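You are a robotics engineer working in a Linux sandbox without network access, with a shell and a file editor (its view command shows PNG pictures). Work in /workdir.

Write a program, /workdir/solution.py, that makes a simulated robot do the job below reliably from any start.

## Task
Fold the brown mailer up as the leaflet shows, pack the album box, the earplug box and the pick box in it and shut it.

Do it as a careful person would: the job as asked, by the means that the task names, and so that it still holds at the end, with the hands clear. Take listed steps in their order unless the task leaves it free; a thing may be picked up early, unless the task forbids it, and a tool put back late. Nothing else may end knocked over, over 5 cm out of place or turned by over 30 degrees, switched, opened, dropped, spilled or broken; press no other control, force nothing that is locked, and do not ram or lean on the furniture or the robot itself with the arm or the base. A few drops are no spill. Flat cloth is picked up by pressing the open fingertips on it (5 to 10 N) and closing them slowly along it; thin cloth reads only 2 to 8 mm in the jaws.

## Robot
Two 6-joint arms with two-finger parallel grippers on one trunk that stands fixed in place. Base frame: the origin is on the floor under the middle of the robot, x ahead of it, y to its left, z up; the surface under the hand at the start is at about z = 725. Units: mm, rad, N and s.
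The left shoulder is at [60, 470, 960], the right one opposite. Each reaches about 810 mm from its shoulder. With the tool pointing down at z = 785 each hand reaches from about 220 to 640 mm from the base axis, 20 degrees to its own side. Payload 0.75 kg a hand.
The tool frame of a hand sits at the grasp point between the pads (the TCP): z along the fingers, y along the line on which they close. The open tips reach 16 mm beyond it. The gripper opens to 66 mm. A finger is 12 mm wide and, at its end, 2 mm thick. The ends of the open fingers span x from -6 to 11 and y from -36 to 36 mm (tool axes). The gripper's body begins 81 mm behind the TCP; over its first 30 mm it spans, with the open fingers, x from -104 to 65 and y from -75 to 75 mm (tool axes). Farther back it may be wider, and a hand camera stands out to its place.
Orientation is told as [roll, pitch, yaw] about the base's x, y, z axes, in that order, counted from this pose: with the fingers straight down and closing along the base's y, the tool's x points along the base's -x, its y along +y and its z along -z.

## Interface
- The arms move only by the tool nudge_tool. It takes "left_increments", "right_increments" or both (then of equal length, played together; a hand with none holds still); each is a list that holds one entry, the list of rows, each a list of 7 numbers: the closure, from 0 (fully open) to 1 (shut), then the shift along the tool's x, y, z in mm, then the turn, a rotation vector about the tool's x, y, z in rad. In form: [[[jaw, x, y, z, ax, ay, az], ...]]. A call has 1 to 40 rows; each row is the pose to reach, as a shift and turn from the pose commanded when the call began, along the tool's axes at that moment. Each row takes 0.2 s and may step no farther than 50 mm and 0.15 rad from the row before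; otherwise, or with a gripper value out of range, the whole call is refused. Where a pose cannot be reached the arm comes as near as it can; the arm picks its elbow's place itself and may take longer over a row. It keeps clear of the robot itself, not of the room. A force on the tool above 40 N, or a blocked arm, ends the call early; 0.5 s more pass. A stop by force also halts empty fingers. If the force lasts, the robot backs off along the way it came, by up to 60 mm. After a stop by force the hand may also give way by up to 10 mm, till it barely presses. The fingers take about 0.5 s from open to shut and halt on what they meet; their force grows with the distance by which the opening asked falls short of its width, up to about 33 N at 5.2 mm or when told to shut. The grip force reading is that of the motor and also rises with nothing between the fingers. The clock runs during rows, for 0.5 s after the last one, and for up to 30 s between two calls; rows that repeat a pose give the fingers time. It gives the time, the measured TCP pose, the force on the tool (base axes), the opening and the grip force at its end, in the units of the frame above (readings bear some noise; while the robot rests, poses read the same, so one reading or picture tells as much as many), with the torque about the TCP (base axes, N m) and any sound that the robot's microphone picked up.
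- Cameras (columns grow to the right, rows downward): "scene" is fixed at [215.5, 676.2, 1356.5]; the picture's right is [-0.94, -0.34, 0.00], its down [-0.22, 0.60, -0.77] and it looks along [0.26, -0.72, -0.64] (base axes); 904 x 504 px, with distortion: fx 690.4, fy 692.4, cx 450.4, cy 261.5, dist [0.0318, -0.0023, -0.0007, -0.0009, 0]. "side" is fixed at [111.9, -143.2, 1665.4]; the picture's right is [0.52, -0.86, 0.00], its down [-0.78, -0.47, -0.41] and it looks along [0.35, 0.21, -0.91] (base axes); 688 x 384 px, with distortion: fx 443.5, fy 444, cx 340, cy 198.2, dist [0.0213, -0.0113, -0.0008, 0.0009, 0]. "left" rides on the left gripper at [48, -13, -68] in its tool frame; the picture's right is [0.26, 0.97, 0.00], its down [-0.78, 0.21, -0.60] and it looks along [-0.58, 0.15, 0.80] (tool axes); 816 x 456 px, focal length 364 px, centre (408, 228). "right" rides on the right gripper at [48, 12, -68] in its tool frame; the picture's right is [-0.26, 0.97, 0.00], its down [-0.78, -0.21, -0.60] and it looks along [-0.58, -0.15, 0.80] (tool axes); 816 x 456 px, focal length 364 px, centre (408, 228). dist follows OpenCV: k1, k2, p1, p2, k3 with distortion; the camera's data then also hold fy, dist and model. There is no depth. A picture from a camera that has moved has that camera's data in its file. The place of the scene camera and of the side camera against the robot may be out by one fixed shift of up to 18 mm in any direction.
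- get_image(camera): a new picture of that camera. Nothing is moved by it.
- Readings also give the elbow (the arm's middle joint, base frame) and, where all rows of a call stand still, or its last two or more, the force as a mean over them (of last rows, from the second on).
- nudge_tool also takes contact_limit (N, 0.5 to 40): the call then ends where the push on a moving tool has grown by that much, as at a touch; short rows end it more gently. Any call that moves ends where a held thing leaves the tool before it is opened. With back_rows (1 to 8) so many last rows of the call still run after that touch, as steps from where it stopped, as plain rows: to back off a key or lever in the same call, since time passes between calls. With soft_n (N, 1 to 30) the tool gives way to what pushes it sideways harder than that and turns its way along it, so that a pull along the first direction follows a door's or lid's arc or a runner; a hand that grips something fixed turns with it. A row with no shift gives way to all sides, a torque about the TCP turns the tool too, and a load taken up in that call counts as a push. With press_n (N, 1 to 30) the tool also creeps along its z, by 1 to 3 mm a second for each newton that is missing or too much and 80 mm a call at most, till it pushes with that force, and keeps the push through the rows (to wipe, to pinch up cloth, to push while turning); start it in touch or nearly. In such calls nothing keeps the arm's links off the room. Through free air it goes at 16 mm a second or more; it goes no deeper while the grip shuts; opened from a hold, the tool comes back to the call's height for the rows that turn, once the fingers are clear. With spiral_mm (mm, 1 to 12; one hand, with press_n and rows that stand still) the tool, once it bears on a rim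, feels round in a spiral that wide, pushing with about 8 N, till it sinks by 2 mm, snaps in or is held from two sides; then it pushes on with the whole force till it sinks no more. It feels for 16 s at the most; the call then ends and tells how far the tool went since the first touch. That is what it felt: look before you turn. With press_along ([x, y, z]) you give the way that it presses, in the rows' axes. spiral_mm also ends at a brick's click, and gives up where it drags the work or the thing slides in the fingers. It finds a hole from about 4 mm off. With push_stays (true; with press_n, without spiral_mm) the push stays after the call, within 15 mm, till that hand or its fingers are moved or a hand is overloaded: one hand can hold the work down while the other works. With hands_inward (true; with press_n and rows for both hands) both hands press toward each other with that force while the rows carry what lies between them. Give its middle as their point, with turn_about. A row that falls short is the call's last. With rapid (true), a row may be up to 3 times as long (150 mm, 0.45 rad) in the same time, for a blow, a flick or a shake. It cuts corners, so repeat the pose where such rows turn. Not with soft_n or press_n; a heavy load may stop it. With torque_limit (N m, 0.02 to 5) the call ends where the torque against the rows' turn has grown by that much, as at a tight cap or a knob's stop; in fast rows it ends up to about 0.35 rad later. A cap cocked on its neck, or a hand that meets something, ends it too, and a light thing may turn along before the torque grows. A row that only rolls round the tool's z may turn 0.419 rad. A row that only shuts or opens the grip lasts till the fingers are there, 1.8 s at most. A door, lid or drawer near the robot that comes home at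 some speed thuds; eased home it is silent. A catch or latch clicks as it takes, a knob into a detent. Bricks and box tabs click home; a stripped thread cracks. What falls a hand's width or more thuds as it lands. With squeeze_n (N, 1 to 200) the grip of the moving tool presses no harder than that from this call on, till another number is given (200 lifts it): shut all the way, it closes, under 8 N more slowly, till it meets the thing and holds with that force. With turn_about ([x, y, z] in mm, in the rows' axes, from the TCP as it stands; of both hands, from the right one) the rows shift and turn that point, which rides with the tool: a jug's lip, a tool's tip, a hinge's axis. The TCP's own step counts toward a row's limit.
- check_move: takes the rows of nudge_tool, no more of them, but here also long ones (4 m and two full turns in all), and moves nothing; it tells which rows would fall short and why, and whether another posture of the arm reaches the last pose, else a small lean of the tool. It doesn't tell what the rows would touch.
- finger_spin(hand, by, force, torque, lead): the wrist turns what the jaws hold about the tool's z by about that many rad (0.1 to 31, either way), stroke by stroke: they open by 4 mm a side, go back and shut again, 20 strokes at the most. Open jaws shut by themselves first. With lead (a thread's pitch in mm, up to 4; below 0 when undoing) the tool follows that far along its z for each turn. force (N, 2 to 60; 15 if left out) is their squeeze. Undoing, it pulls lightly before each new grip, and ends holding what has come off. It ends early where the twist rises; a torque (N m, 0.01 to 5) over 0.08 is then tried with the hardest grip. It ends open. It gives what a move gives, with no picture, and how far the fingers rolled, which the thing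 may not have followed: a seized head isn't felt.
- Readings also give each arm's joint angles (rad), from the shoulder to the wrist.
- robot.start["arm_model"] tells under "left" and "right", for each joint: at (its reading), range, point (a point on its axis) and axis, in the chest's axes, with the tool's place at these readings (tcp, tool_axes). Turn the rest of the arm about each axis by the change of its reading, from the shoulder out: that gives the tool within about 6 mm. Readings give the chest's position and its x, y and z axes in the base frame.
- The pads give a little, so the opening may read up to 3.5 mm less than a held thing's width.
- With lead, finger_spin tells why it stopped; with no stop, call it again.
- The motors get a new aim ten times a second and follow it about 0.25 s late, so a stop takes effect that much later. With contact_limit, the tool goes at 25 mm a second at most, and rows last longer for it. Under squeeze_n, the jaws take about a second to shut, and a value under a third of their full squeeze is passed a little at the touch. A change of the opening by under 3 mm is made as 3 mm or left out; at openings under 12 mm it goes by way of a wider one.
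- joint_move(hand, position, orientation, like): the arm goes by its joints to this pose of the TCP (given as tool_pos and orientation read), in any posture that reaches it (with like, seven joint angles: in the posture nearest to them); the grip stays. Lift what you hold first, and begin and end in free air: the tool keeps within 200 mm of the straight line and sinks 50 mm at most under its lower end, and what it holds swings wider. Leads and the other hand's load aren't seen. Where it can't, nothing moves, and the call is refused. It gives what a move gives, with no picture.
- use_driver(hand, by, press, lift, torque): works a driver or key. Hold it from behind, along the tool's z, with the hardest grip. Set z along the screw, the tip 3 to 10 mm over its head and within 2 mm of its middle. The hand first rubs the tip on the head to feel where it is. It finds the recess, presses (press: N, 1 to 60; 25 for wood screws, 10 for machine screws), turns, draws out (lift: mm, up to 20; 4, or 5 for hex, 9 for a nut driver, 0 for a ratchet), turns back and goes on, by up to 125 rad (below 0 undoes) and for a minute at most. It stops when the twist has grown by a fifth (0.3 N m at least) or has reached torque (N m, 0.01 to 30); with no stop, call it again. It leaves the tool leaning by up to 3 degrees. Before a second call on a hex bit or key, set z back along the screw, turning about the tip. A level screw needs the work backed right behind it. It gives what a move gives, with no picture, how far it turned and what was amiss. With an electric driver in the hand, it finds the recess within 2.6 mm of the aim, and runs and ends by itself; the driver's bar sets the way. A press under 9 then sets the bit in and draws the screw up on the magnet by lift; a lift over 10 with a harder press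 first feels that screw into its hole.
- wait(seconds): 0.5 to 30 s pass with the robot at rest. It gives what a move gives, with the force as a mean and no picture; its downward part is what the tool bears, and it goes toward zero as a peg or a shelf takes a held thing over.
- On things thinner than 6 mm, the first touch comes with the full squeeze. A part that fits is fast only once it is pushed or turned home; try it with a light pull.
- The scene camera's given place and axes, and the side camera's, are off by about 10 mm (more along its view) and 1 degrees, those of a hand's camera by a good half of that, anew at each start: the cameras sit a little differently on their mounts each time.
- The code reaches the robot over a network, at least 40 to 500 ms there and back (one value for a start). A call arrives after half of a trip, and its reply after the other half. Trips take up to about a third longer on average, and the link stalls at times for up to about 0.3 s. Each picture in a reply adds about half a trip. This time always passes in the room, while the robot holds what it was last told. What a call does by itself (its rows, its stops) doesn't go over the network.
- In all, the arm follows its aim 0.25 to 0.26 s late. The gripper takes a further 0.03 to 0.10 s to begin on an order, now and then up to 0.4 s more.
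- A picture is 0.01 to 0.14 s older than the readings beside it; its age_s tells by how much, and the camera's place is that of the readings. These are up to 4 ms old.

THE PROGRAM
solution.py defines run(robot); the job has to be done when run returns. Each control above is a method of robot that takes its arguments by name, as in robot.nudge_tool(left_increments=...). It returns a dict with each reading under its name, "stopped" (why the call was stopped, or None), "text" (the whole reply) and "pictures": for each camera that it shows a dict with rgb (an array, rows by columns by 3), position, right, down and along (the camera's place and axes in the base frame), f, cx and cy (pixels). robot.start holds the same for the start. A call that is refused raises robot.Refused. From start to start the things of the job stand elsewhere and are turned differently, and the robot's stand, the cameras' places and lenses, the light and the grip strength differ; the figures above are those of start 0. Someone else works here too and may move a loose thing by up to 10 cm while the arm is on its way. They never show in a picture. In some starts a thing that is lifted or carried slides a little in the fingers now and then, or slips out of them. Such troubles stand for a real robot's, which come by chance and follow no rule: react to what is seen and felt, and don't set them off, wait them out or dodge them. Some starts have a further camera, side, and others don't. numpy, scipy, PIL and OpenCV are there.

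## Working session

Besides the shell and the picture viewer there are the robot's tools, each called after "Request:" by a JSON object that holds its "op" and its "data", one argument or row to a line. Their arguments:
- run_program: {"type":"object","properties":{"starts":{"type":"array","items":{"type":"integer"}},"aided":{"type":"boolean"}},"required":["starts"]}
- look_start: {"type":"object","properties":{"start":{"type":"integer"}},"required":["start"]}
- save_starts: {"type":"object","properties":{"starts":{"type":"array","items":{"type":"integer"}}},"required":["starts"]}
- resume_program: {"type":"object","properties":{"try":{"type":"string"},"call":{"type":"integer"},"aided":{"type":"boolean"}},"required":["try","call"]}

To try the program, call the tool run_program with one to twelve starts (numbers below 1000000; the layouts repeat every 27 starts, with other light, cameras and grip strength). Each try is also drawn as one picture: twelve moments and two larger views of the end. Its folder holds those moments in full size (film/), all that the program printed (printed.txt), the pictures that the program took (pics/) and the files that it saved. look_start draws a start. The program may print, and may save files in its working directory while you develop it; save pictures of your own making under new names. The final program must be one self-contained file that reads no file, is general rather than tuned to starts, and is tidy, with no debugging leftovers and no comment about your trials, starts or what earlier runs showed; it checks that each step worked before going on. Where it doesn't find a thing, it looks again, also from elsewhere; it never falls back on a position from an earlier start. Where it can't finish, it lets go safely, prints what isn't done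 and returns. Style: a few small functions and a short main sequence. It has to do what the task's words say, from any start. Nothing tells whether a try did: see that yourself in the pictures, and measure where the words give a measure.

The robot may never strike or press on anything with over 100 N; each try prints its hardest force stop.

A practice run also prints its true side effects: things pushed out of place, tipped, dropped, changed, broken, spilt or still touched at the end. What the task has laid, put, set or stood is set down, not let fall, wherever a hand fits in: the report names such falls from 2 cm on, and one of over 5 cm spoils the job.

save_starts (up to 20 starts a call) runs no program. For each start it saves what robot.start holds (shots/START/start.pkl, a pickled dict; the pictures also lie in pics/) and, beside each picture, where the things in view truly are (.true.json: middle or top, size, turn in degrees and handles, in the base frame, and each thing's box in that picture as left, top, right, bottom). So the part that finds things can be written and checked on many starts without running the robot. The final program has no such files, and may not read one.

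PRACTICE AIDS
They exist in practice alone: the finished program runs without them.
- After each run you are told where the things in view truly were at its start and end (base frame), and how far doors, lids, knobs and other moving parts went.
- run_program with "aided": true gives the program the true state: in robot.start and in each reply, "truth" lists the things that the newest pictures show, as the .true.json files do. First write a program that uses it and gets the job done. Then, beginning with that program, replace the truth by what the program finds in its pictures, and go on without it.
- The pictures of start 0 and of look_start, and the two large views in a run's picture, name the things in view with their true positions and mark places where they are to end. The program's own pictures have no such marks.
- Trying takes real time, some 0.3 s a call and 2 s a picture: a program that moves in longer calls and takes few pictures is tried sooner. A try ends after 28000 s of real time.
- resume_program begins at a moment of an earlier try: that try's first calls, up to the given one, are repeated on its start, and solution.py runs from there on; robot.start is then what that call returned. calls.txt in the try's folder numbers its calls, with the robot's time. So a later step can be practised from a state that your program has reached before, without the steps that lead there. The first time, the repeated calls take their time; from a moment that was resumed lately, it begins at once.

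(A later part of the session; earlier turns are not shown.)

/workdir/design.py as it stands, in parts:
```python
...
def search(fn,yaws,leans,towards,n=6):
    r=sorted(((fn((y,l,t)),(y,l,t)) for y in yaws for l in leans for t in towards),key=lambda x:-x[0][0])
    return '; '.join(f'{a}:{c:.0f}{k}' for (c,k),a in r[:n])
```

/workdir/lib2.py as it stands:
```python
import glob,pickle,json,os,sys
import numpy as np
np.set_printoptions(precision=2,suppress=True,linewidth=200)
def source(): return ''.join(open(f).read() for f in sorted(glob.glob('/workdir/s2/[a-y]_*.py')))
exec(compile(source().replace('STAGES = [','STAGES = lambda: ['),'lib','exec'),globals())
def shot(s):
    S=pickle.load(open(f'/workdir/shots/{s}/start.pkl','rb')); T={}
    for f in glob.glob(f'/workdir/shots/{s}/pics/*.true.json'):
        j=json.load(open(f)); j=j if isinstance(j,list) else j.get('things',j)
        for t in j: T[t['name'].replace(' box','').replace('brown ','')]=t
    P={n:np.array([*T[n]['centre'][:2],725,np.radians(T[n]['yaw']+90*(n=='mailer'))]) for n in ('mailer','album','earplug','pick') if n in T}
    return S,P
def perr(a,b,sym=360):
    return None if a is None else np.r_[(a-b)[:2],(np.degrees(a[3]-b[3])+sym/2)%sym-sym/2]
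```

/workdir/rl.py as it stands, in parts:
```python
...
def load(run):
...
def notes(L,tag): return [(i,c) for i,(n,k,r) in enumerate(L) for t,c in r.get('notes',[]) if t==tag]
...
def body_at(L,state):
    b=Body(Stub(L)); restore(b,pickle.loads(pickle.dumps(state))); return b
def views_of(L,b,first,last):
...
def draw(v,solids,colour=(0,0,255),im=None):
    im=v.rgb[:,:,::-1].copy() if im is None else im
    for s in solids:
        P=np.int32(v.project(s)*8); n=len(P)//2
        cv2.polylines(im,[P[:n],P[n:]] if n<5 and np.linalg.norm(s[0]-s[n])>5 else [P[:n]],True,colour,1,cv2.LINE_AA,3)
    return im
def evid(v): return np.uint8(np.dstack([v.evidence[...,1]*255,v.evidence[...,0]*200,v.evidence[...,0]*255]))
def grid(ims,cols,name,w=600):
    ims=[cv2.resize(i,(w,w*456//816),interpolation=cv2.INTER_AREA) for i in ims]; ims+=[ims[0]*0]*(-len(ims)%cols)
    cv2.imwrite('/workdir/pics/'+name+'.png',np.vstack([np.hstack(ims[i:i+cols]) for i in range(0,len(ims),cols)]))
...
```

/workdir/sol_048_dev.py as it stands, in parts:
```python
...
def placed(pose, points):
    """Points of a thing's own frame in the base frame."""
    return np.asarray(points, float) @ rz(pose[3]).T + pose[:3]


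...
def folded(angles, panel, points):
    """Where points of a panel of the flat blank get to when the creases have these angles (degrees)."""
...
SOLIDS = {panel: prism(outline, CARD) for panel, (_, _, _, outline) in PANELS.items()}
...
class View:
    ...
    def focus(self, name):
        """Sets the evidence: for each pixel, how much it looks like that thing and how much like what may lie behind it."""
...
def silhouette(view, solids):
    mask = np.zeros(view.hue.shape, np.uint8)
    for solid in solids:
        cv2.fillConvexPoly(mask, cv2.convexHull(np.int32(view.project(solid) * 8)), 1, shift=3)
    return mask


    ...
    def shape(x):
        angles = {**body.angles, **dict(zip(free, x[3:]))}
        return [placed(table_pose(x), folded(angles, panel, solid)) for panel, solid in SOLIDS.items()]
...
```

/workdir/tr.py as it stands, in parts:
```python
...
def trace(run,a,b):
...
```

```bash
cd /workdir; cat rl.py an3.py; cat > st.py <<'E'
# st.py regex RUN... : trace lines of the calls whose 'where' matches
import sys,re,io,contextlib
pat=sys.argv[1]; only=sys.argv[2].split(',') if sys.argv[2]!='-' else None; runs=sys.argv[3:]; sys.argv=sys.argv[:1]
import tr,glob
from rl import *
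tr.ONLY=only
for run in [d.split('/')[-1] for r in runs for d in sorted(glob.glob('/workdir/runs/'+r+'*'))]:
    L=load(run); ids={i for i,(n,k,r) in enumerate(L) if re.search(pat,r.get('where',''))}
    b=io.StringIO()
    with contextlib.redirect_stdout(b): tr.trace(run,0,9999)
    print(run)
    for l in b.getvalue().split('\n'):
        if l and int(l.split()[0]) in ids: print(' ',l)
E
python3 st.py 'overfold$' front,fe,back 048 | awk '/^048/{print;n=0;next}{n++; if(n==6||n==7||n==8)print}'
```

```text
# loads a dev run: log with picture files, views with the state at that time
import lib2
from lib2 import *
_z=open('/workdir/s2/z_dev.py').read(); exec(_z[:_z.index('def noted(')],globals())
def load(run):
    d=sorted(glob.glob(f'/workdir/runs/{run}*'))[0]; L=pickle.load(open(d+'/log.pkl','rb')); by={}
    for f in sorted(glob.glob(d+'/pics/*.png')): by.setdefault(f[:-4].split('_')[-1],[]).append(f)
    last={}
    for n,k,r in L:
        if 'left_tool_pos' in r: last=r
        r['reading']=last
    for n,k,r in L[::-1]:
        for c,p in r.get('pictures',{}).items():
            if by.get(c): p['file']=by[c].pop()
    return L
def notes(L,tag): return [(i,c) for i,(n,k,r) in enumerate(L) for t,c in r.get('notes',[]) if t==tag]
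class Stub:
    def __init__(s,L): s.start=dict(L[0][2])
def body_at(L,state):
    b=Body(Stub(L)); restore(b,pickle.loads(pickle.dumps(state))); return b
def views_of(L,b,first,last):
    V={}
    for n,k,r in L[first:last+1]:
        if n=='get_image':
            c=k['camera']; p=dict(r['pictures'][c]); p['rgb']=cv2.imread(p['file'])[:,:,::-1].copy()
            arm={'left':b.left,'right':b.right}.get(c)
            if arm: arm.read(r['reading'])
            v=View(p,arm,b.cameras.get(c)); v.rgb=p['rgb']; v.name=c; V.setdefault(c,v)
    return V
def draw(v,solids,colour=(0,0,255),im=None):
    im=v.rgb[:,:,::-1].copy() if im is None else im
    for s in solids:
        P=np.int32(v.project(s)*8); n=len(P)//2
        cv2.polylines(im,[P[:n],P[n:]] if n<5 and np.linalg.norm(s[0]-s[n])>5 else [P[:n]],True,colour,1,cv2.LINE_AA,3)
    return im
def evid(v): return np.uint8(np.dstack([v.evidence[...,1]*255,v.evidence[...,0]*200,v.evidence[...,0]*255]))
def grid(ims,cols,name,w=600):
    ims=[cv2.resize(i,(w,w*456//816),interpolation=cv2.INTER_AREA) for i in ims]; ims+=[ims[0]*0]*(-len(ims)%cols)
    cv2.imwrite('/workdir/pics/'+name+'.png',np.vstack([np.hstack(ims[i:i+cols]) for i in range(0,len(ims),cols)]))
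def tpose(t,name):
    m=t[name]; return np.array([*m['centre'][:2],725,np.radians((m['yaw']+90*(name=='mailer')+180)%360-180)])
# an3.py run : vision errors against truth
from rl import *
def show(run,tags=('find','sight','slipped','inspect')):
    L=load(run); print('==',run)
    for i,(n,k,r) in enumerate(L):
        for tag,c in r.get('notes',[]):
            if tag not in tags: continue
            a,t=c['after'],c['truth']; off=a.get('offset',np.zeros(4))*[1,1,0,0]
            if tag=='find': print(i,'find',np.round(a['table']),{n:perr(p-off,tpose(t,n),180).round(1).tolist() for n,p in a['boxes'].items() if n in t})
            if tag=='sight': n=c['args'][0]; print(i,'sight',n,c['result'] if isinstance(c['result'],str) else round(c['result'],1),perr(a['boxes'][n]-off,tpose(t,n),180))
            if tag=='slipped':
                n=c['args'][0]; R=c['result']; print(i,'slipped',n,R if not isinstance(R,tuple) else (R[0].round(1).tolist(),np.degrees(rotvec(R[1]))[1].round(1)),'true',t[n]['centre'],t[n]['tilt'],'w',r['reading'][c['hand']+'_gripper_width'])
            if tag=='inspect':
                o=f"{i} {L[c['first']-1][2].get('where','').split('/')[2:3]} {''.join(h[0] for h in c['args'][0])} {'RAISED ' if c['result']=='raised' else ''}"
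                if 'mailer' in t: o+=f"M{t['mailer']['centre'][0]:.0f},{t['mailer']['centre'][1]:.0f},{t['mailer']['yaw']+90:.0f} e{perr(a['mailer']-a.get('offset',0),tpose(t,'mailer')).round(1).tolist()} "
                for key in PANELS:
                    tr=t.get(key,{}); tr=tr.get('now') if tr.get('call',-1)>=c['first'] else None; e=a['angles'].get(key)
                    if key not in a['fast'] and (e is not None or tr and abs(tr)>4): o+=f"{short(key)}={'?' if tr is None else round(tr)}/{'-' if e is None else round(e)} "
                print(o)
if __name__=='__main__':
    for run in sys.argv[1:]: show(run)
048_start1
  216 overfold l(-12,11,39.6)F(-7,6,3) |M366,-3,-1 back=89 front=136 Rfe=-3
  217 overfold l(3,10,20.9)F(-5,4,19) |M373,-4,-3 back=88 Lfe=-70 front=161 Rfe=-70
  218 overfold l(-94,126,133.6)F(1,-3,-1) |M373,-4,-3 back=88 Lfe=-34 front=91 Rfe=-34
048_start11
  242 overfold l(-17,8,40.9)F(-7,6,2) |M363,-3,-2 front=134 Lfe=3 back=90
  243 overfold l(-3,9,21.7)F(-7,6,22) |M371,-4,-4 front=158 Rfe=-60 Lfe=-60 back=88
  244 overfold l(-99,125,132.7)F(0,-0,-2) |M370,-4,-4 front=90 Rfe=-32 Lfe=-32 back=88
048_start16
  221 overfold l(-19,6,40.6)F(-6,2,3) |M370,2,-1 Lfe=5 front=133 back=88
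  222 overfold l(-6,6,23.5)F(-8,5,20) |M377,1,-3 Rfe=-49 Lfe=-49 front=155 back=88
  223 overfold l(-102,123,133.2)F(3,-4,-0) |M377,1,-3 Rfe=-22 Lfe=-23 front=88 back=88
048_start21
  216 overfold l(-14,9,40.6)F(-8,6,3) |M371,6,-2 Rfe=-2 front=136 back=88
  217 overfold l(3,8,21.4)F(-4,2,18) |M377,5,-4 Rfe=-67 front=160 back=87 Lfe=-67
  218 overfold l(-97,123,132.5)F(3,-5,-1) |M377,5,-4 Rfe=-33 front=91 back=87 Lfe=-33
048_start25
  221 overfold l(-16,13,39.2)F(-8,8,4) |M375,10,-2 back=89 Rfe=-2 front=136
  222 overfold l(-8,10,31.6)F(-1,0,4) |M385,9,-5 back=87 Rfe=-26 front=147 Lfe=-26 STOP
048_start4
  250 overfold l(-15,9,39.5)F(-7,6,4) |M375,3,-2 back=89 Rfe=-2 front=136
  251 overfold l(0,8,22.2)F(-6,6,20) |M381,2,-4 back=87 Rfe=-62 front=159 Lfe=-62
  252 overfold l(-99,125,132.5)F(-0,0,-1) |M381,2,-4 back=87 Rfe=-32 front=90 Lfe=-32
048_start7
  216 overfold l(-10,12,40.5)F(-8,6,4) |M366,-3,-2 back=89 Rfe=-2 front=136
  217 overfold l(2,10,19.8)F(-5,4,19) |M373,-4,-5 back=87 Rfe=-69 front=161 Lfe=-69
  218 overfold l(-96,125,133.0)F(2,-5,-1) |M373,-4,-5 back=87 Rfe=-33 front=91 Lfe=-33
048_start9
  281 overfold l(-16,10,41.0)F(-7,6,3) |M365,-6,-2 front=136 back=89 Rfe=-2
  282 overfold l(-2,10,22.6)F(-7,4,19) |M374,-8,-5 Lfe=-59 front=158 back=86 Rfe=-59
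  283 overfold l(-102,125,133.2)F(3,-5,-1) |M374,-8,-4 Lfe=-30 front=90 back=86 Rfe=-30
```

```bash
cd /workdir; python3 - <<'E'
from rl import *
L=load('048_start25')
r=L[222][2]; print(r['text'][:1500]); print([ (t['name'][13:],t.get('now'),t['centre'],t.get('tilt')) for t in r['truth']])
E
python3 an3.py 048_start25 | tail -12; ls runs/048_start25/film; grep -n "^22[0-3] " runs/048_start25/calls.txt | cut -c1-150
```

```text
time: 486.9
left_tool_pos: [363.1, 9.8, 769.1]
left_orientation: [-0.028, 0.509, 3.032]
left_contact_force: [-1.0, 0.0, 3.7]
left_ft_torque: [-0.06, -0.07, 0.01]
left_gripper_width: 0.0
left_finger_force: 0.0
left_joint angles: [1.147, 0.813, 0.0, 1.398, -0.656, 0.792, -1.66]
left_elbow: [166.9, 234.0, 1123.0]
right_tool_pos: [377.9, -145.9, 749.6]
right_orientation: [0.052, -0.699, 1.407]
right_contact_force: [-1.4, -0.2, 3.0]
right_ft_torque: [-0.07, -0.09, -0.02]
right_gripper_width: 63.7
right_finger_force: 0.1
right_joint angles: [0.569, 0.628, 0.0, 2.028, 1.543, 0.538, -2.265]
right_elbow: [248.9, -349.1, 1167.8]
left joints allow a turn about the tool's z of: [1.396, -4.712]
chest position: [-0.2, 0.1, 959.8]
chest axes: [[1.0, 0.0, 0.0002], [0.0, 1.0, 0.0], [-0.0002, 0.0, 1.0]]
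stops so far: 1, the hardest at 40 N
stopped in row 14 (left hand): the force on the tool passed its limit at 40 N (the readings are from after the stop); the commanded pose is now the measured one
243 ['stand_walls'] lr M371,3,-2 e[0.6, 0.7, -0.0] front=?/82 back=?/85 Lfe=-3/115 Lbe=-23/-17 Rfe=-9/- Rbe=-23/-24 
252 ['stand_walls'] lr M372,4,-2 e[0.2, 0.9, -0.3] front=?/82 back=?/85 Lfe=-3/114 Lbe=-23/-25 Rfe=-9/- Rbe=-23/-23 
259 ['fold_ears'] l M375,3,0 e[1.2, 0.6, -0.6] front=90/90 back=83/84 Lfe=-3/114 Lbe=?/-24 Rfe=-9/- Rbe=-23/-25 
267 ['fold_ears'] l M375,3,0 e[1.1, 1.0, -0.6] front=91/90 back=83/84 Lfe=85/75 Lbe=?/-25 Rfe=-9/- Rbe=-23/-25 
275 ['fold_ears'] l M375,3,0 e[1.6, 1.0, -0.4] front=91/89 back=74/74 Lfe=85/75 Lbe=82/-26 Rfe=-9/- Rbe=-23/-22 
283 ['fold_ears'] l M376,3,0 e[0.9, 1.0, -0.3] front=90/89 back=74/74 Lfe=85/75 Lbe=86/-21 Rfe=-9/- Rbe=-23/-22 
294 ['look_again'] lr M378,2,1 e[-0.6, 0.7, -0.6] front=?/83 back=?/76 Lfe=85/77 Lbe=86/23 Rfe=-9/- Rbe=-23/-21 
301 ['fold_ears'] l M378,1,0 e[1.5, 1.0, -0.4] front=90/90 back=76/77 Lfe=85/77 Lbe=86/23 Rfe=-9/- Rbe=-22/-21 
309 ['fold_ears'] l M378,1,0 e[1.4, 1.3, -0.3] front=90/89 back=73/74 Lfe=85/77 Lbe=86/-21 Rfe=-9/- Rbe=-22/-21 
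317 ['fold_ears'] l M378,2,0 e[1.8, 0.7, -0.4] front=90/89 back=73/74 Lfe=85/77 Lbe=86/-21 Rfe=-9/- Rbe=-22/-22 
328 ['look_again'] lr M379,1,0 e[0.6, 0.8, -0.1] front=?/83 back=?/74 Lfe=85/93 Lbe=86/88 Rfe=-9/- Rbe=-22/-21 
342 ['look_again'] lr M379,0,1 e[0.7, 0.8, -0.5] front=?/82 back=?/76 Lfe=85/91 Lbe=86/88 Rfe=-9/- Rbe=-22/-20 
00_0s.png
01_57s.png
02_97s.png
03_156s.png
04_215s.png
05_280s.png
06_375s.png
07_472s.png
08_536s.png
09_615s.png
10_665s.png
11_726s.png
220:220 480.4 s nudge_tool
221:221 483.4 s nudge_tool
222:222 486.9 s nudge_tool
223:223 488.9 s nudge_toolTraceback (most recent call last):
  File "<stdin>", line 3, in <module>
KeyError: 'centre'
```

```bash
cd /workdir; cat re3.py; python3 an3.py 048_start1 048_start11 | cut -c1-200
```

```text
# re3.py runs : repeats the fits of logged runs with the present code
from rl import *
import time
def redo(run,tags):
    L=load(run); print('==',run)
    for i,(n,k,r) in enumerate(L):
        for tag,c in r.get('notes',[]):
            if tag not in tags: continue
            b=body_at(L,c['before']); V=views_of(L,b,c['first'],i); t=c['truth']; off=getattr(b,'offset',np.zeros(4))
            lib2.look=lambda body,cam:V[cam]; arm={'left':b.left,'right':b.right}.get(c['hand']); t0=time.time()
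            try:
                if tag=='sight': n=c['args'][0]; d=sight_box(arm,n); print(i,'sight',n,round(d,1),perr(b.boxes[n]-off*[1,1,0,0],tpose(t,n),180))
                if tag=='slipped': R=slipped(arm,*c['args']); print(i,'slipped',c['args'][0],R and (R[0].round(1).tolist(),np.degrees(rotvec(R[1]))[1].round(1)))
                if tag=='inspect':
                    cr=c['args'][1] if len(c['args'])>1 else (); vs=[V[x] for x in V if x in CAMS]
                    share,pose,ang=fit_mailer(b,vs,cr); b.angles.update(ang)
                    o=f"{i} {(L[c['first']-1][2].get('where','')+'/').split('/')[1][:9]} {''.join(h[0] for h in c['args'][0])} s{share:.2f} {time.time()-t0:.1f}s "
                    if 'mailer' in t: o+=f"e{perr(pose-off,tpose(t,'mailer')).round(1).tolist()} "
                    for key in ang:
                        tr=t.get(key,{}); tr=tr.get('now') if tr.get('call',-1)>=c['first'] else None
                        o+=f"{short(key)}={'?' if tr is None else round(tr)}/{round(ang[key])} "
                    print(o)
            except Failed as e: print(i,tag,e)
CAMS=os.environ.get('CAMS','scene side left right').split()
if __name__=='__main__':
    for run in sys.argv[2:]: redo(run,sys.argv[1].split(','))
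== 048_start1
45 find -48.0 {'pick': [-1.9, 0.0, -0.1], 'album': [-2.0, 1.8, -0.5], 'earplug': [1.9, 2.0, 0.4]}
49 sight pick 0.3 [-1.99 -0.01  0.25]
55 slipped pick ([-0.3, 0.0, 0.9], np.float64(-0.8)) true [613.0, 293.0, 762.0] 0 w 43.9
64 find -48.0 {'pick': [0.1, 2.7, 1.0], 'album': [-2.0, 1.8, -0.5], 'earplug': [1.9, 2.0, 0.4]}
68 sight album 2.1 [-3.5   3.12  0.12]
74 slipped album ([-4.4, 0.0, 0.7], np.float64(1.1)) true [508.0, 295.0, 760.0] 0 w 48.8
83 find -48.0 {'pick': [0.1, 2.7, 1.0], 'album': [-2.5, 0.4, 0.3], 'earplug': [1.9, 2.0, 0.4]}
88 ['lift_back'] lr M242,2,-24 e[-0.1, -0.8, -0.6] 
98 ['lift_back'] lr M297,1,-5 e[-0.9, 0.5, -0.6] back=?/0 Lbe=0/1 
113 ['lift_back'] lr M298,3,-5 e[-0.6, -0.2, -0.6] back=?/0 Lbe=22/22 
128 ['lift_back'] lr M298,2,-5 e[-0.2, -0.1, -0.8] back=?/36 Lbe=23/23 
138 ['raise_lid'] lr M362,-5,-1 e[-0.1, 0.1, -0.2] back=?/32 Lbe=23/23 
149 ['raise_lid'] l M363,-4,-1 e[-0.0, 0.1, 0.2] back=67/69 Lbe=?/13 
155 ['raise_lid'] lr M363,-5,-1 e[0.5, 1.5, -0.2] back=?/68 Lbe=16/15 
170 ['lift_front'] lr M364,-4,-1 e[-1.0, 1.0, -0.1] back=?/67 Lfe=3/3 Lbe=16/14 
185 ['lift_front'] lr M363,-4,-1 e[-0.1, 1.0, -0.1] back=?/68 Lfe=23/21 Lbe=16/14 
201 ['lift_front'] lr M364,-4,-1 e[0.0, 0.4, -0.3] front=?/53 back=?/68 Lfe=24/25 Lbe=16/14 
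213 ['stand_walls'] l M365,-3,-1 e[0.1, -0.2, -0.3] front=49/49 back=90/90 Lfe=19/19 Lbe=?/-26 Rbe=-25/-24 
222 ['stand_walls'] l M373,-4,-3 e[-0.2, 1.0, -0.6] front=91/91 back=88/88 Lfe=-34/-34 Lbe=?/-25 Rfe=-34/-34 Rbe=-25/-24 
228 ['stand_walls'] lr M373,-4,-3 e[-0.4, 0.4, -0.7] front=?/91 back=?/87 Lfe=-34/-34 Lbe=-25/-25 Rfe=-34/-34 Rbe=-25/-25 
235 ['fold_ears'] l M372,-2,-1 e[-0.5, -0.3, 0.0] front=91/91 back=86/86 Lfe=-34/-34 Lbe=?/-26 Rfe=-34/-33 Rbe=-25/-24 
243 ['fold_ears'] l M372,-2,0 e[-0.3, 0.7, -0.7] front=91/91 back=86/86 Lfe=86/72 Lbe=?/-26 Rfe=-34/-33 Rbe=-25/-24 
251 ['fold_ears'] l M372,-2,0 e[-0.3, 0.6, -0.4] front=91/91 back=74/75 Lfe=86/70 Lbe=82/42 Rfe=-34/-33 Rbe=-25/-26 
259 ['fold_ears'] l M372,-2,0 e[-0.3, 0.4, -0.3] front=91/91 back=74/75 Lfe=86/71 Lbe=85/84 Rfe=-34/-34 Rbe=-24/-26 
266 ['fold_ears'] lr M375,-3,0 e[-0.2, 0.9, -0.2] front=?/90 back=?/75 Lfe=86/69 Lbe=85/82 Rfe=-34/-34 Rbe=?/-32 
273 ['fold_ears'] r M374,-3,-1 e[-0.6, 1.2, -0.3] front=91/91 back=75/75 Lfe=86/72 Lbe=85/85 Rfe=-34/-34 Rbe=?/-26 
281 ['fold_ears'] r M374,-4,-1 e[0.2, 1.1, -0.2] front=91/91 back=75/75 Lfe=86/68 Lbe=85/85 Rfe=87/87 Rbe=?/-26 
289 ['fold_ears'] r M374,-4,-1 e[-0.2, 0.9, -0.4] front=91/91 back=68/69 Lfe=86/68 Lbe=85/85 Rfe=87/88 Rbe=79/50 
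297 ['fold_ears'] r M375,-4,-1 e[-0.5, 0.7, -0.3] front=90/91 back=68/69 Lfe=86/65 Lbe=85/86 Rfe=87/89 Rbe=82/77 
304 ['fold_ears'] lr M378,-7,-1 e[-0.3, 0.5, -0.4] front=?/90 back=?/69 Lfe=86/64 Lbe=85/84 Rfe=87/88 Rbe=82/78 
311 ['roll_right'] r M377,-5,-1 e[-0.6, 0.8, -0.2] front=89/90 back=70/70 Lfe=86/63 Lbe=85/85 Rfe=87/90 Rbe=82/81 
321 ['roll_right'] r M376,-5,-1 e[-0.0, 0.5, -0.2] front=91/91 back=71/71 Lfe=86/61 Lbe=85/88 Rfe=87/90 Rbe=?/81 Router=?/41 Rtop=1/1 Rinner=1/4 
329 ['roll_right'] r M377,-6,-1 e[-0.9, 1.0, -0.2] front=90/91 back=89/89 Lfe=86/62 Lbe=85/89 Rfe=87/90 Rbe=?/78 Router=?/36 Rtop=1/-1 Rinner=1/6 
348 ['roll_right'] lr M379,-1,-1 e[-0.2, 1.0, -0.4] Lfe=86/60 Lbe=85/88 
355 ['bend_lid'] l M377,-3,-1 e[-0.2, 0.1, -0.0] lid=0/-1 Lfe=86/59 Lbe=?/84 
363 ['bend_lid'] l M381,-7,-2 e[-0.2, 0.1, -0.4] lid=-22/-25 Lfe=86/60 Lbe=?/84 
370 ['bend_lid'] lr M381,-7,-2 e[-0.8, 0.6, -0.6] lid=?/-24 Lfe=86/61 Lbe=85/85 
377 ['roll_left'] l M377,-5,-1 e[0.3, 0.2, -0.2] lid=-22/-23 Lfe=86/61 Lbe=?/85 
387 ['roll_left'] l M377,-5,-1 e[0.0, 0.1, -0.1] lid=-22/-23 Lfe=86/63 Lbe=?/86 Louter=?/41 Ltop=1/1 Linner=1/3 
406 ['roll_left'] lr M378,-8,-1 e[0.6, 0.9, -0.5] lid=?/-22 
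410 sight earplug 0.4 [2.19 2.32 0.41]
416 slipped earplug ([1.9, 0.0, -1.0], np.float64(0.0)) true [386.0, -8.0, 825.0] 1 w 46.7
425 ['pack'] lr M378,-8,-1 e[0.5, 1.1, -0.4] lid=?/-22 
429 sight pick 2.8 [-2.73  2.6   1.09]
435 slipped pick ([0.2, 0.0, 0.8], np.float64(-0.2)) true [383.0, -9.0, 823.0] 0 w 43.9
444 ['pack'] lr M378,-8,-1 e[0.5, 1.4, -0.4] lid=?/-22 
448 sight album 1.9 [-4.41  0.59  0.6 ]
454 slipped album ([0.4, 0.0, 0.9], np.float64(-0.0)) true [383.0, -8.0, 825.0] 9 w 48.8
463 ['pack'] lr M378,-8,-1 e[0.7, 1.9, -0.3] lid=-21/-22 
470 ['fold_wings'] l M379,-6,-1 e[-0.8, 0.8, -0.4] lid=-21/-22 
484 ['fold_wings'] lr M380,-6,-2 e[-0.2, 0.9, 0.3] lid=?/-16 Lwing=66/64 
491 ['fold_wings'] r M377,-4,0 e[0.4, 1.3, -0.6] lid=-17/-16 Lwing=66/65 
502 ['fold_wings'] l M378,-3,0 e[-0.2, 0.2, -0.1] lid=-14/-13 Lwing=66/64 Rwing=52/52 
511 ['fold_wings'] l M381,-4,0 e[-1.6, 2.1, -0.7] lid=42/43 Lwing=88/89 Rwing=90/86 
528 ['fold_tuck'] lr M377,-3,0 e[-1.1, 1.3, -0.5] lid=27/30 tuck=52/47 Lwing=87/83 Rwing=87/84 
541 ['shut'] lr M371,-2,1 e[0.5, 1.6, -0.8] lid=92/86 tuck=88/89 Lwing=89/83 Rwing=89/83 
== 048_start11
45 find 8.0 {'pick': [-1.6, 2.8, 0.4], 'earplug': [2.7, 0.5, -0.3], 'album': [-2.0, 1.2, 0.5]}
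49 sight earplug 3.1 [-0.2  -0.6   0.18]
56 slipped earplug ([-0.4, 0.0, 1.7], np.float64(0.7)) true [510.0, -305.0, 764.0] 0 w 46.5
65 find 8.0 {'pick': [-1.6, 2.8, 0.4], 'earplug': [3.1, -0.2, 0.5], 'album': [-2.0, 1.2, 0.5]}
69 sight album 0.5 [-2.38  1.05  0.28]
75 slipped album ([-1.3, 0.0, 1.3], np.float64(-0.3)) true [504.0, 295.0, 763.0] 1 w 48.8
84 find 8.0 {'pick': [-1.6, 2.8, 0.4], 'earplug': [3.1, -0.2, 0.5], 'album': [-2.4, 1.8, 0.2]}
89 ['lift_back'] lr M362,-7,34 e[0.8, -0.1, -0.0] 
99 ['lift_back'] lr M337,-9,5 e[1.2, -0.1, -0.0] back=?/0 Lbe=0/2 
114 ['lift_back'] lr M338,-8,5 e[0.7, -0.5, -0.2] back=?/0 Lbe=4/5 
129 ['lift_back'] lr M340,-7,5 e[0.3, 0.4, -0.4] back=?/0 Lbe=27/29 
144 ['lift_back'] lr M340,-6,4 e[0.7, -0.1, 0.3] back=?/32 Lbe=28/30 
154 ['raise_lid'] lr M365,-7,0 e[0.2, 0.2, 0.1] back=?/30 Lbe=28/31 
165 ['raise_lid'] l M366,-5,0 e[1.1, -0.0, 0.0] back=68/70 Lbe=?/16 
171 ['raise_lid'] lr M367,-6,0 e[0.4, 0.6, -0.1] back=?/70 Lbe=18/16 
186 ['lift_front'] lr M366,-6,0 e[1.4, 0.7, -0.1] back=?/69 Lfe=?/3 Lbe=18/17 
201 ['lift_front'] lr M367,-4,0 e[0.3, 0.1, 0.2] back=?/68 Lfe=24/25 Lbe=18/17 
217 ['lift_front'] lr M371,-5,-2 e[-0.3, 0.3, 0.5] front=?/53 back=?/68 Lfe=24/23 Lbe=18/17 
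227 ['stand_walls'] lr M359,-5,-1 e[0.6, 0.8, 0.4] front=?/53 back=?/67 Lfe=24/23 Lbe=18/16 
239 ['stand_walls'] l M361,-4,-1 e[0.1, -0.2, 0.4] front=46/47 back=91/92 Lfe=18/19 Lbe=?/-29 Rbe=-27/-28 
248 ['stand_walls'] l M370,-4,-4 e[0.3, 0.4, 0.5] front=90/90 back=88/89 Lfe=-32/-33 Lbe=?/-27 Rfe=-32/-31 Rbe=-27/-29 
254 ['stand_walls'] lr M370,-4,-4 e[-0.1, -0.4, 0.4] front=?/90 back=?/89 Lfe=-32/-33 Lbe=-27/-26 Rfe=-32/-32 Rbe=-27/-28 
261 ['fold_ears'] l M373,-2,0 e[0.3, 0.0, 0.0] front=91/90 back=86/87 Lfe=-32/-32 Lbe=?/-28 Rfe=-32/-34 Rbe=-27/-28 
269 ['fold_ears'] l M373,-2,0 e[0.7, 0.4, -0.0] front=91/91 back=86/87 Lfe=86/75 Lbe=?/-28 Rfe=-32/-33 Rbe=-27/-28 
277 ['fold_ears'] l M373,-2,0 e[0.4, -0.1, 0.0] front=91/90 back=76/77 Lfe=86/75 Lbe=81/80 Rfe=-32/-33 Rbe=-27/-29 
284 ['fold_ears'] lr M376,-1,0 e[-0.4, 0.7, -0.4] front=?/90 back=?/77 Lfe=86/76 Lbe=81/78 Rfe=-32/-32 Rbe=-25/-25 
291 ['fold_ears'] r M377,-5,-1 e[0.1, 0.1, 0.4] front=90/90 back=76/77 Lfe=86/76 Lbe=81/79 Rfe=-32/-32 Rbe=?/-25 
299 ['fold_ears'] r M377,-5,-1 e[0.3, -0.6, 0.4] front=90/90 back=76/77 Lfe=86/76 Lbe=81/80 Rfe=87/75 Rbe=?/-25 
307 ['fold_ears'] r M377,-6,-1 e[1.1, 0.7, 0.5] front=90/90 back=68/70 Lfe=86/75 Lbe=81/76 Rfe=87/75 Rbe=80/46 
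315 ['fold_ears'] r M377,-6,-1 e[0.1, 0.4, 0.4] front=90/90 back=68/70 Lfe=86/75 Lbe=81/84 Rfe=87/75 Rbe=84/86 
322 ['fold_ears'] lr M379,-8,0 e[0.8, 0.6, -0.1] front=?/89 back=?/70 Lfe=86/74 Lbe=81/74 Rfe=87/74 Rbe=84/81 
329 ['roll_right'] r M377,-4,-1 e[0.5, -0.4, 0.4] front=89/89 back=70/72 Lfe=86/74 Lbe=81/81 Rfe=87/74 Rbe=84/86 
339 ['roll_right'] r M377,-6,0 e[0.9, 0.2, -0.5] front=90/89 back=71/73 Lfe=86/74 Lbe=81/80 Rfe=87/74 Rbe=?/87 Router=?/42 Rtop=1/0 Rinner=1/3 
347 ['roll_right'] r M377,-7,-1 e[1.0, 0.4, 0.5] front=90/90 back=90/91 Lfe=85/74 Lbe=81/79 Rfe=87/74 Rbe=?/86 Router=?/40 Rtop=1/1 Rinner=1/3 
366 ['roll_right'] lr M379,-4,0 e[1.2, 0.6, 0.2] Lfe=85/73 Lbe=81/75 
373 ['bend_lid'] l M378,-5,-1 e[-0.4, 0.2, 0.5] lid=1/-1 Lfe=85/73 Lbe=?/72 
381 ['bend_lid'] l M381,-7,-3 e[-1.1, 0.4, 0.6] lid=-2/-4 Lfe=85/73 Lbe=?/68 
389 ['bend_lid'] l M381,-6,-2 e[-0.6, 0.0, 0.5] lid=-2/-4 Lfe=85/73 Lbe=?/68 
400 ['look_again'] lr M381,-6,-2 e[-0.4, -0.1, 0.4] lid=?/-4 Lfe=85/74 Lbe=80/74 
407 ['bend_lid'] l M377,-5,-1 e[-0.2, 0.6, 0.7] lid=-2/-4 Lfe=85/74 Lbe=?/73 
415 ['bend_lid'] l M381,-8,-2 e[-0.6, 1.5, 0.2] lid=-3/-6 Lfe=85/74 Lbe=?/70 
423 ['bend_lid'] l M381,-7,-2 e[0.5, 0.5, 0.2] lid=-20/-23 Lfe=85/74 Lbe=?/69 
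430 ['bend_lid'] lr M381,-7,-2 e[-0.1, -0.0, 0.2] lid=?/-23 Lfe=85/73 Lbe=80/66 
437 ['roll_left'] l M376,-5,-1 e[1.2, 0.0, 0.8] lid=-20/-22 Lfe=85/73 Lbe=?/65 
447 ['roll_left'] l M375,-6,-1 e[1.1, 0.6, 0.7] lid=-20/-22 Lfe=86/73 Lbe=?/62 Louter=?/41 Ltop=?/2 Linner=1/1 
466 ['roll_left'] lr M376,-5,-1 e[0.8, 0.9, 0.2] lid=?/-21 
470 sight earplug 0.7 [ 3.26 -0.83  0.14]
477 slipped earplug ([-0.3, 0.0, 1.4], np.float64(-0.5)) true [382.0, -2.0, 823.0] 1 w 46.5
486 ['pack'] lr M376,-5,-1 e[1.6, 0.3, 0.3] lid=?/-20 
490 sight pick 1.6 [-2.55  4.03  0.04]
497 slipped pick ([0.6, 0.0, 0.3], np.float64(0.7)) true [382.0, -6.0, 823.0] 5 w 43.9
506 ['pack'] lr M376,-5,-1 e[0.9, 0.4, 0.2] lid=?/-21 
510 sight album 1.5 [-3.09  0.46  0.1 ]
516 slipped album ([-2.2, 0.0, 0.0], np.float64(0.3)) true [381.0, -4.0, 822.0] 9 w 48.8
525 ['pack'] lr M376,-5,-1 e[0.9, 0.7, 0.2] lid=-20/-21 
532 ['fold_wings'] l M378,-4,-1 e[0.3, 0.6, 0.6] lid=-20/-21 
546 ['fold_wings'] lr M379,-5,-1 e[0.6, -0.4, 0.3] lid=?/-16 Lwing=66/63 
553 ['fold_wings'] r M378,-3,0 e[0.5, -0.1, -0.3] lid=-16/-16 Lwing=66/66 
564 ['fold_wings'] l M378,-2,0 e[-0.2, -0.1, 0.7] lid=-13/-13 Lwing=66/63 Rwing=53/53 
573 ['fold_wings'] l M382,-1,0 e[-1.9, -0.0, -0.2] lid=42/43 Lwing=88/87 Rwing=89/87 
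590 ['fold_tuck'] lr M379,-1,0 e[-0.4, 0.3, 0.6] lid=26/29 tuck=52/47 Lwing=87/81 Rwing=87/86 
603 ['shut'] lr M371,-1,0 e[0.7, -0.4, 0.9] lid=92/84 tuck=88/89 Lwing=89/78 Rwing=89/85 
```

```bash
cd /workdir; cat > vw.py <<'E'
# vw.py RUN:call ... : views of an inspect with the fitted model and the evidence
from rl import *
ims=[]
for a in sys.argv[1:]:
    run,i=a.split(':'); i=int(i); L=load(run); c=[c for t,c in L[i][2]['notes'] if t=='inspect'][0]
    b=body_at(L,c['after']); V=views_of(L,b,c['first'],i)
    for v in V.values():
        v.focus('mailer'); S=[placed(b.mailer,folded(b.angles,p,s)) for p,s in SOLIDS.items()]
        ims+=[draw(v,S),draw(v,S,(255,255,255),evid(v))]
grid(ims,2,'vw',640)
E
python3 vw.py 048_start25:275
```

```text
(no output)
```

View /workdir/pics/vw.png

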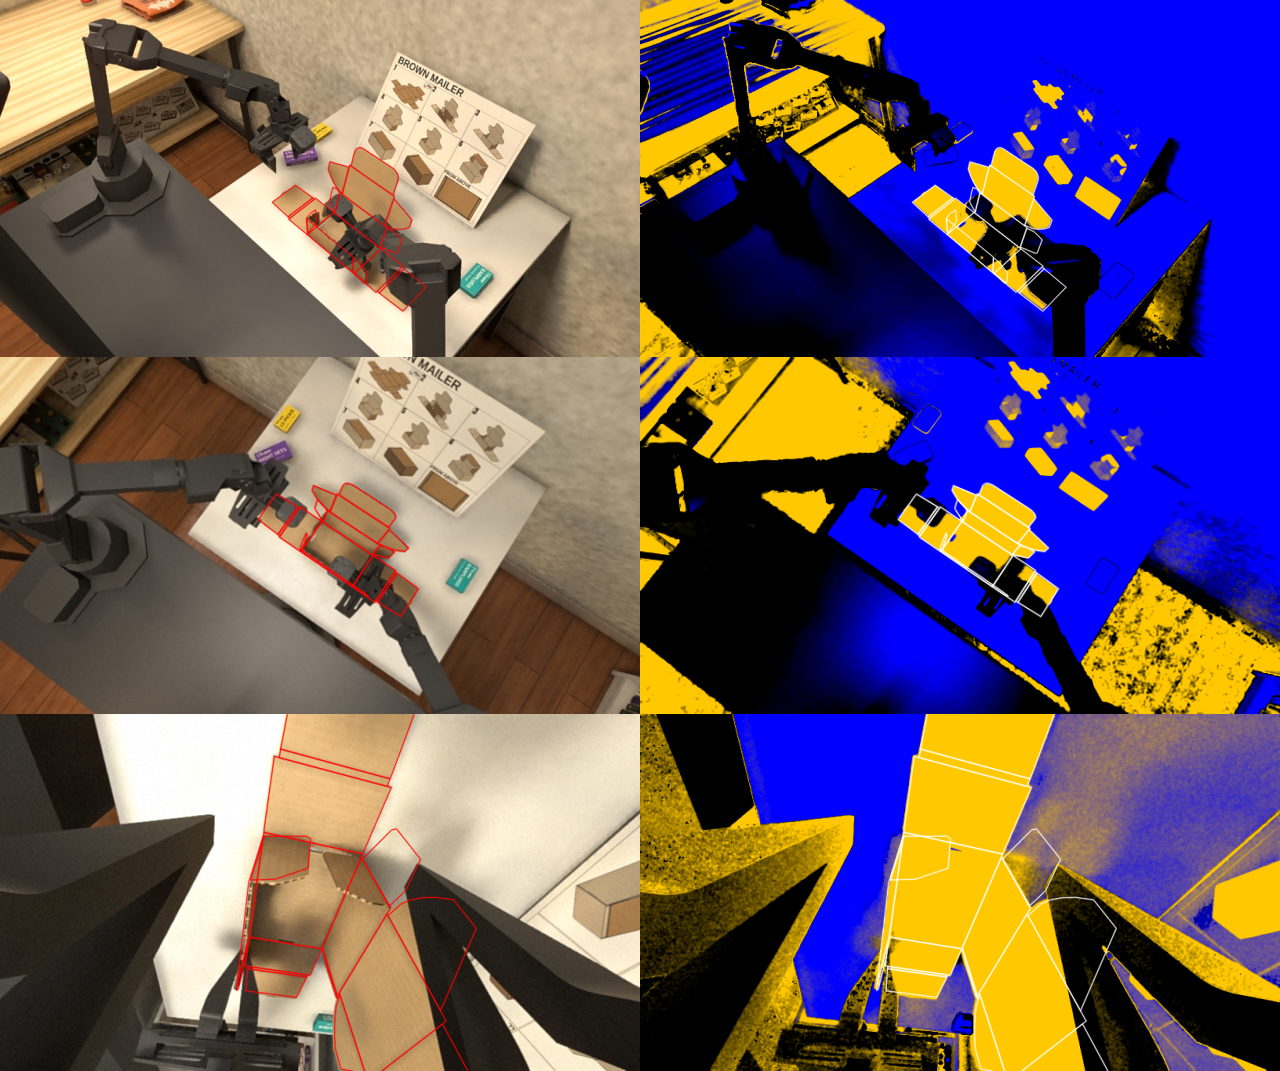

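```bash
cd /workdir; cat > sat.py <<'E'
from rl import *
for d in sorted(glob.glob('/workdir/runs/048*')):
    run=d.split('/')[-1]; L=load(run); R={}
    for i,c in notes(L,'inspect')[2::5]:
        b=body_at(L,c['after']); V=views_of(L,b,c['first'],i)
        S=[placed(b.mailer,folded(b.angles,p,s)) for p,s in SOLIDS.items()]
        for v in V.values():
            m=silhouette(v,S); k=lambda n:np.ones((n,n),np.uint8)
            hue=(abs(v.hue-58)<17)&(v.light>0.18)
            ins=(cv2.erode(m,k(7))>0)&hue&(v.saturation>0.1); out=(cv2.dilate(m,k(61 if v.arm else 21))>0)&(cv2.dilate(m,k(11))==0)&(v.light>0.3)&hue
            if ins.sum()>300 and out.sum()>30: R.setdefault(v.name,[]).append(np.r_[np.percentile(v.saturation[ins],[2,10,50]),np.percentile(v.saturation[out],[50,90])])
    print(run,' | '.join(f"{n[:2]} {np.min(x,0)[:3].round(2)} med<={np.max(x,0)[2]:.2f} {np.percentile(x,75,axis=0)[3:].round(2)}" for n,x in R.items()))
E
python3 sat.py
```

```text
048_start1 sc [0.18 0.25 0.3 ] med<=0.40 [0.01 0.03] | si [0.16 0.25 0.29] med<=0.36 [0.02 0.04] | le [0.23 0.25 0.29] med<=0.39 [0.01 0.32] | ri [0.17 0.24 0.28] med<=0.35 [0.02 0.35]
048_start11 sc [0.16 0.25 0.3 ] med<=0.34 [0.04 0.06] | si [0.17 0.26 0.29] med<=0.32 [0.03 0.08] | le [0.16 0.26 0.29] med<=0.40 [0.04 0.13] | ri [0.16 0.26 0.29] med<=0.39 [0.04 0.71]
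048_start16 sc [0.15 0.23 0.29] med<=0.37 [0.05 0.16] | si [0.17 0.24 0.27] med<=0.30 [0.03 0.07] | le [0.17 0.27 0.3 ] med<=0.33 [0.03 0.08] | ri [0.25 0.27 0.3 ] med<=0.33 [0.02 0.08]
048_start21 sc [0.15 0.26 0.3 ] med<=0.38 [0.04 0.12] | si [0.19 0.27 0.3 ] med<=0.32 [0.02 0.04] | le [0.21 0.27 0.29] med<=0.33 [0.02 0.06] | ri [0.19 0.27 0.3 ] med<=0.33 [0.03 0.14]
048_start25 si [0.16 0.23 0.26] med<=0.30 [0.01 0.02] | le [0.2  0.24 0.26] med<=0.44 [0.14 0.28] | ri [0.22 0.24 0.27] med<=0.31 [0.03 0.3 ] | sc [0.17 0.2  0.23] med<=0.26 [0.13 0.23]
048_start4 sc [0.14 0.21 0.26] med<=0.31 [0.32 0.42] | si [0.24 0.27 0.29] med<=0.35 [0.16 0.42] | le [0.23 0.26 0.28] med<=0.43 [0.04 0.4 ] | ri [0.23 0.26 0.28] med<=0.42 [0.1  0.19]
048_start7 si [0.19 0.25 0.27] med<=0.34 [0.02 0.03] | le [0.23 0.25 0.27] med<=0.36 [0.03 0.22] | ri [0.2  0.25 0.28] med<=0.35 [0.03 0.08] | sc [0.17 0.24 0.29] med<=0.36 [0.05 0.07]
048_start9 sc [0.12 0.16 0.26] med<=0.30 [0.08 0.67] | le [0.15 0.25 0.27] med<=0.38 [0.03 0.15] | ri [0.15 0.24 0.27] med<=0.41 [0.05 0.22] | si [0.15 0.22 0.25] med<=0.27 [0.08 0.11]
```

```bash
cd /workdir; python3 st.py 'open_lid$' lid 048_start11 048_start9 048_start1 048_start4 | cut -c1-120 | grep -v travel | head -70
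```

```text
048_start11
  375 open_lid l(26,49,138.0)F(-2,1,1) |M377,-5,-1 
  376 open_lid l(65,83,102.8)F(-6,4,4) |M402,-18,-17 lid=-8
  377 open_lid l(-25,162,139.5)F(2,-2,-1) |M386,-8,-6 lid=-2
  383 open_lid l(26,53,138.1)F(-3,4,0) |M380,-7,-2 lid=-2
  384 open_lid l(67,80,102.9)F(-5,5,3) |M404,-19,-17 lid=-9
  385 open_lid l(-2,161,139.5)F(1,-3,-0) |M381,-6,-2 lid=-2
  409 open_lid l(26,54,138.5)F(-1,2,2) |M377,-6,-1 lid=-2
  410 open_lid l(71,68,102.6)F(-8,4,3) |M396,-14,-12 lid=-14
  411 open_lid l(-12,166,138.2)F(2,-1,0) |M382,-8,-2 lid=-3
  417 open_lid l(26,52,137.6)F(-2,1,-0) |M380,-8,-2 lid=-3
  418 open_lid l(102,57,111.0)F(-4,2,6) |M388,-9,-7 lid=-42
  419 open_lid l(-3,161,137.0)F(1,-3,-3) |M382,-8,-2 lid=-20
048_start9
  414 open_lid l(26,53,137.4)F(-2,3,0) |M376,-3,0 lid=3
  415 open_lid l(65,82,100.7)F(-5,3,4) |M400,-16,-15 lid=-9
  416 open_lid l(-14,163,138.8)F(1,-4,-2) |M380,-6,-2 lid=-2
  422 open_lid l(25,53,138.6)F(-1,4,1) |M380,-6,-1 lid=-2
  423 open_lid l(65,81,101.7)F(-6,4,3) |M402,-18,-16 lid=-9
  424 open_lid l(-10,162,139.4)F(2,-3,-0) |M382,-6,-2 lid=-2
  448 open_lid l(27,53,138.2)F(-2,3,0) |M375,-6,0 lid=-2
  449 open_lid l(109,52,108.6)F(-4,1,5) |M377,-6,-2 lid=-48
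  450 open_lid l(-10,163,138.7)F(1,-2,-3) |M377,-6,-2 lid=-24
048_start1
  357 open_lid l(26,50,139.5)F(-1,2,1) |M377,-4,-1 
  358 open_lid l(104,55,107.8)F(-4,2,5) |M383,-7,-4 lid=-45
  359 open_lid l(-12,165,138.8)F(1,-3,-3) |M381,-7,-3 lid=-22
048_start11
  375 open_lid l(26,49,138.0)F(-2,1,1) |M377,-5,-1 
  376 open_lid l(65,83,102.8)F(-6,4,4) |M402,-18,-17 lid=-8
  377 open_lid l(-25,162,139.5)F(2,-2,-1) |M386,-8,-6 lid=-2
  383 open_lid l(26,53,138.1)F(-3,4,0) |M380,-7,-2 lid=-2
  384 open_lid l(67,80,102.9)F(-5,5,3) |M404,-19,-17 lid=-9
  385 open_lid l(-2,161,139.5)F(1,-3,-0) |M381,-6,-2 lid=-2
  409 open_lid l(26,54,138.5)F(-1,2,2) |M377,-6,-1 lid=-2
  410 open_lid l(71,68,102.6)F(-8,4,3) |M396,-14,-12 lid=-14
  411 open_lid l(-12,166,138.2)F(2,-1,0) |M382,-8,-2 lid=-3
  417 open_lid l(26,52,137.6)F(-2,1,-0) |M380,-8,-2 lid=-3
  418 open_lid l(102,57,111.0)F(-4,2,6) |M388,-9,-7 lid=-42
  419 open_lid l(-3,161,137.0)F(1,-3,-3) |M382,-8,-2 lid=-20
048_start16
  362 open_lid l(24,52,136.2)F(-2,2,-0) |M375,-4,0 
  363 open_lid l(107,49,108.0)F(-4,3,5) |M378,-4,-2 lid=-49
  364 open_lid l(-7,161,139.8)F(2,-1,-2) |M377,-4,-1 lid=-25
048_start4
  383 open_lid l(26,51,137.9)F(-3,5,0) |M383,0,0 
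  384 open_lid l(109,48,107.0)F(-3,3,4) |M385,0,-1 lid=-48
  385 open_lid l(-6,160,141.1)F(2,-4,-2) |M384,0,-1 lid=-24
```

```bash
cd /workdir; grep -n "squeeze_n" -B6 src/*.py | grep -i -A8 "def grip_side\|def hold_side" | head -40; python3 st.py 'grip_side$' Rtop,Rinner,Router,Ltop,Linner 048_start11 048_start4 | cut -c1-130| head -30; python3 - <<'E'
from rl import *
for d in sorted(glob.glob('/workdir/runs/048*')):
    L=load(d.split('/')[-1])
    print(d[-8:],[(k.get('squeeze_n'),r['right_gripper_width'],r['right_finger_force']) for n,k,r in L if r.get('where','').endswith('bend_lid/grip_side') and k.get('squeeze_n')], [(r['right_gripper_width'],r['right_finger_force']) for n,k,r in L if 'open_lid' in r.get('where','')][1::3][:3], [r['right_finger_force'] for n,k,r in L if r.get('where','').endswith('fold_ears/grip_front') and k.get('squeeze_n')][:1])
E
```

```text
src/ops.py-309-def grip_side(body, arm):
src/ops.py-310-    travel(body, {arm: slack(on_side(body, arm, 100, 36), (0, 110 * arm.side, 10))})
src/ops.py-311-    body.move({arm: [on_side(body, arm, z, 36) for z in (100, 58)]}, 150, free=True)
src/ops.py:312:    body.move({arm: [on_side(body, arm, 58, 0)]}, 200, hold=3, squeeze_n=8)
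src/ops.py-313-    body.move({arm: [on_side(body, arm, 58, 0, 4)]}); say(body, "holding", arm)
src/ops.py-314-
src/ops.py-315-
src/ops.py-316-def release_side(body, arm):
src/ops.py-317-    body.move({arm: [on_side(body, arm, 58, 0), on_side(body, arm, 58, 30), on_side(body, arm, 58, 31), on_side(body, arm, 100, 30)]}, 150)
048_start11
  368 grip_side r(-16,-61,58.4)(-15,-97,58.2)F(-1,-2,1) |M379,-4,0 Router=90 Rtop=89 Rinner=90
  369 grip_side r(-14,-76,59.3)(-14,-85,59.4)F(0,-1,0) |M379,-3,0 Router=90 Rtop=89 Rinner=91
  370 grip_side r(-15,-75,59.8)(-15,-85,59.7)F(3,4,2) |M378,-5,-1 Router=90 Rtop=89 Rinner=91
  402 grip_side r(-17,-62,58.0)(-17,-98,58.1)F(-2,-2,-0) |M381,-6,-2 Router=90 Rtop=87 Rinner=92
  403 grip_side r(-17,-75,57.3)(-17,-84,57.3)F(-1,-1,-0) |M381,-9,-2 Router=90 Rtop=88 Rinner=93
  404 grip_side r(-16,-76,56.5)(-16,-85,56.5)F(2,2,-0) |M377,-5,-1 Router=90 Rtop=88 Rinner=93
  527 grip_side r(-16,-61,59.0)(-16,-97,59.0)F(-0,-2,-0) |M376,-5,-1 Router=90 Rtop=87 Ltop=89 Rinner=92
  528 grip_side r(-18,-75,57.8)(-17,-84,57.8)F(1,2,-0) |M377,-5,-1 Router=90 Rtop=87 Ltop=89 Rinner=94
  529 grip_side r(-16,-76,57.8)(-16,-85,57.7)F(-1,2,3) |M378,-4,-1 Router=90 Rtop=86 Ltop=89 Rinner=94
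  548 grip_side l(-18,61,58.2)(-19,97,58.3)F(-2,3,1) |M379,-5,-1 Linner=90 Rtop=86 Ltop=89
  549 grip_side l(-15,75,58.6)(-15,85,58.6)F(1,-4,1) |M379,-6,-1 Linner=91 Rtop=86 Ltop=89
  550 grip_side l(-16,75,58.1)(-16,84,58.0)F(2,-3,1) |M378,-3,0 Linner=91 Rtop=86 Ltop=89
048_start4
  376 grip_side r(-18,-62,57.5)(-18,-98,57.6)F(-2,-3,1) |M383,6,2 Router=90 Rtop=84 Rinner=95
  377 grip_side r(-17,-75,58.2)(-17,-84,58.2)F(1,1,1) |M383,6,2 Router=90 Rtop=84 Rinner=96
  378 grip_side r(-17,-76,58.1)(-17,-85,58.1)F(2,2,0) |M383,1,1 Router=90 Rtop=84 Rinner=96
  491 grip_side r(-17,-63,58.8)(-17,-99,58.7)F(-3,-4,1) |M382,3,1 Router=90 Rtop=83 Rinner=96 Linner=96 Ltop=84
  492 grip_side r(-17,-75,58.0)(-17,-84,58.0)F(1,1,-0) |M382,3,1 Router=90 Rtop=84 Rinner=97 Linner=96 Ltop=84
  493 grip_side r(-17,-76,58.0)(-17,-85,57.9)F(1,2,1) |M382,3,1 Router=90 Rtop=84 Rinner=97 Linner=96 Ltop=84
  512 grip_side l(-17,61,58.8)(-16,97,58.9)F(-3,6,1) |M383,2,1 Rtop=83 Rinner=96 Linner=96 Ltop=84
  513 grip_side l(-17,74,57.8)(-17,83,57.7)F(-0,1,-0) |M384,1,1 Rtop=83 Rinner=96 Linner=97 Ltop=83
  514 grip_side l(-17,73,57.8)(-17,82,57.7)F(1,-5,0) |M384,2,1 Rtop=83 Rinner=96 Linner=97 Ltop=83
8_start1 [(8, 8.9, 15.0)] [(8.9, 15.1)] [23.6]
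_start11 [(8, 9.4, 6.2), (8, 9.2, 7.7)] [(9.4, 6.0), (9.4, 6.0), (9.4, 5.8)] [33.1]
_start16 [(8, 8.9, 14.1)] [(8.9, 14.3)] [24.0]
_start21 [(8, 8.7, 19.1)] [(8.7, 18.5)] [33.2]
_start25 [] [] [32.6]
8_start4 [(8, 8.8, 17.0)] [(8.8, 17.2)] [30.9]
8_start7 [(8, 9.0, 15.8)] [(9.0, 16.1)] [30.2]
8_start9 [(8, 9.2, 6.8), (8, 8.8, 18.6)] [(9.2, 6.8), (9.2, 5.3), (9.2, 7.9)] [31.0]
```

```bash
cd /workdir; ls pics | head -80 | tr '\n' ' '; python3 - <<'E'
import cv2,glob
f=sorted(glob.glob('/workdir/runs/048_start25/pics/*scene.png'))[0]; im=cv2.imread(f); print(im.shape)
h,w=im.shape[:2]; s=w/640
c=im[int(40*s):int(235*s),int(345*s):int(545*s)]; cv2.imwrite('/workdir/pics/lf.png',cv2.resize(c,None,fx=3.2,fy=3.2,interpolation=cv2.INTER_CUBIC))
E
```

```text
a.png keep.png m.png m_scene0.png m_scene1.png m_side0.png m_side1.png vw.png (504, 904, 3)
```

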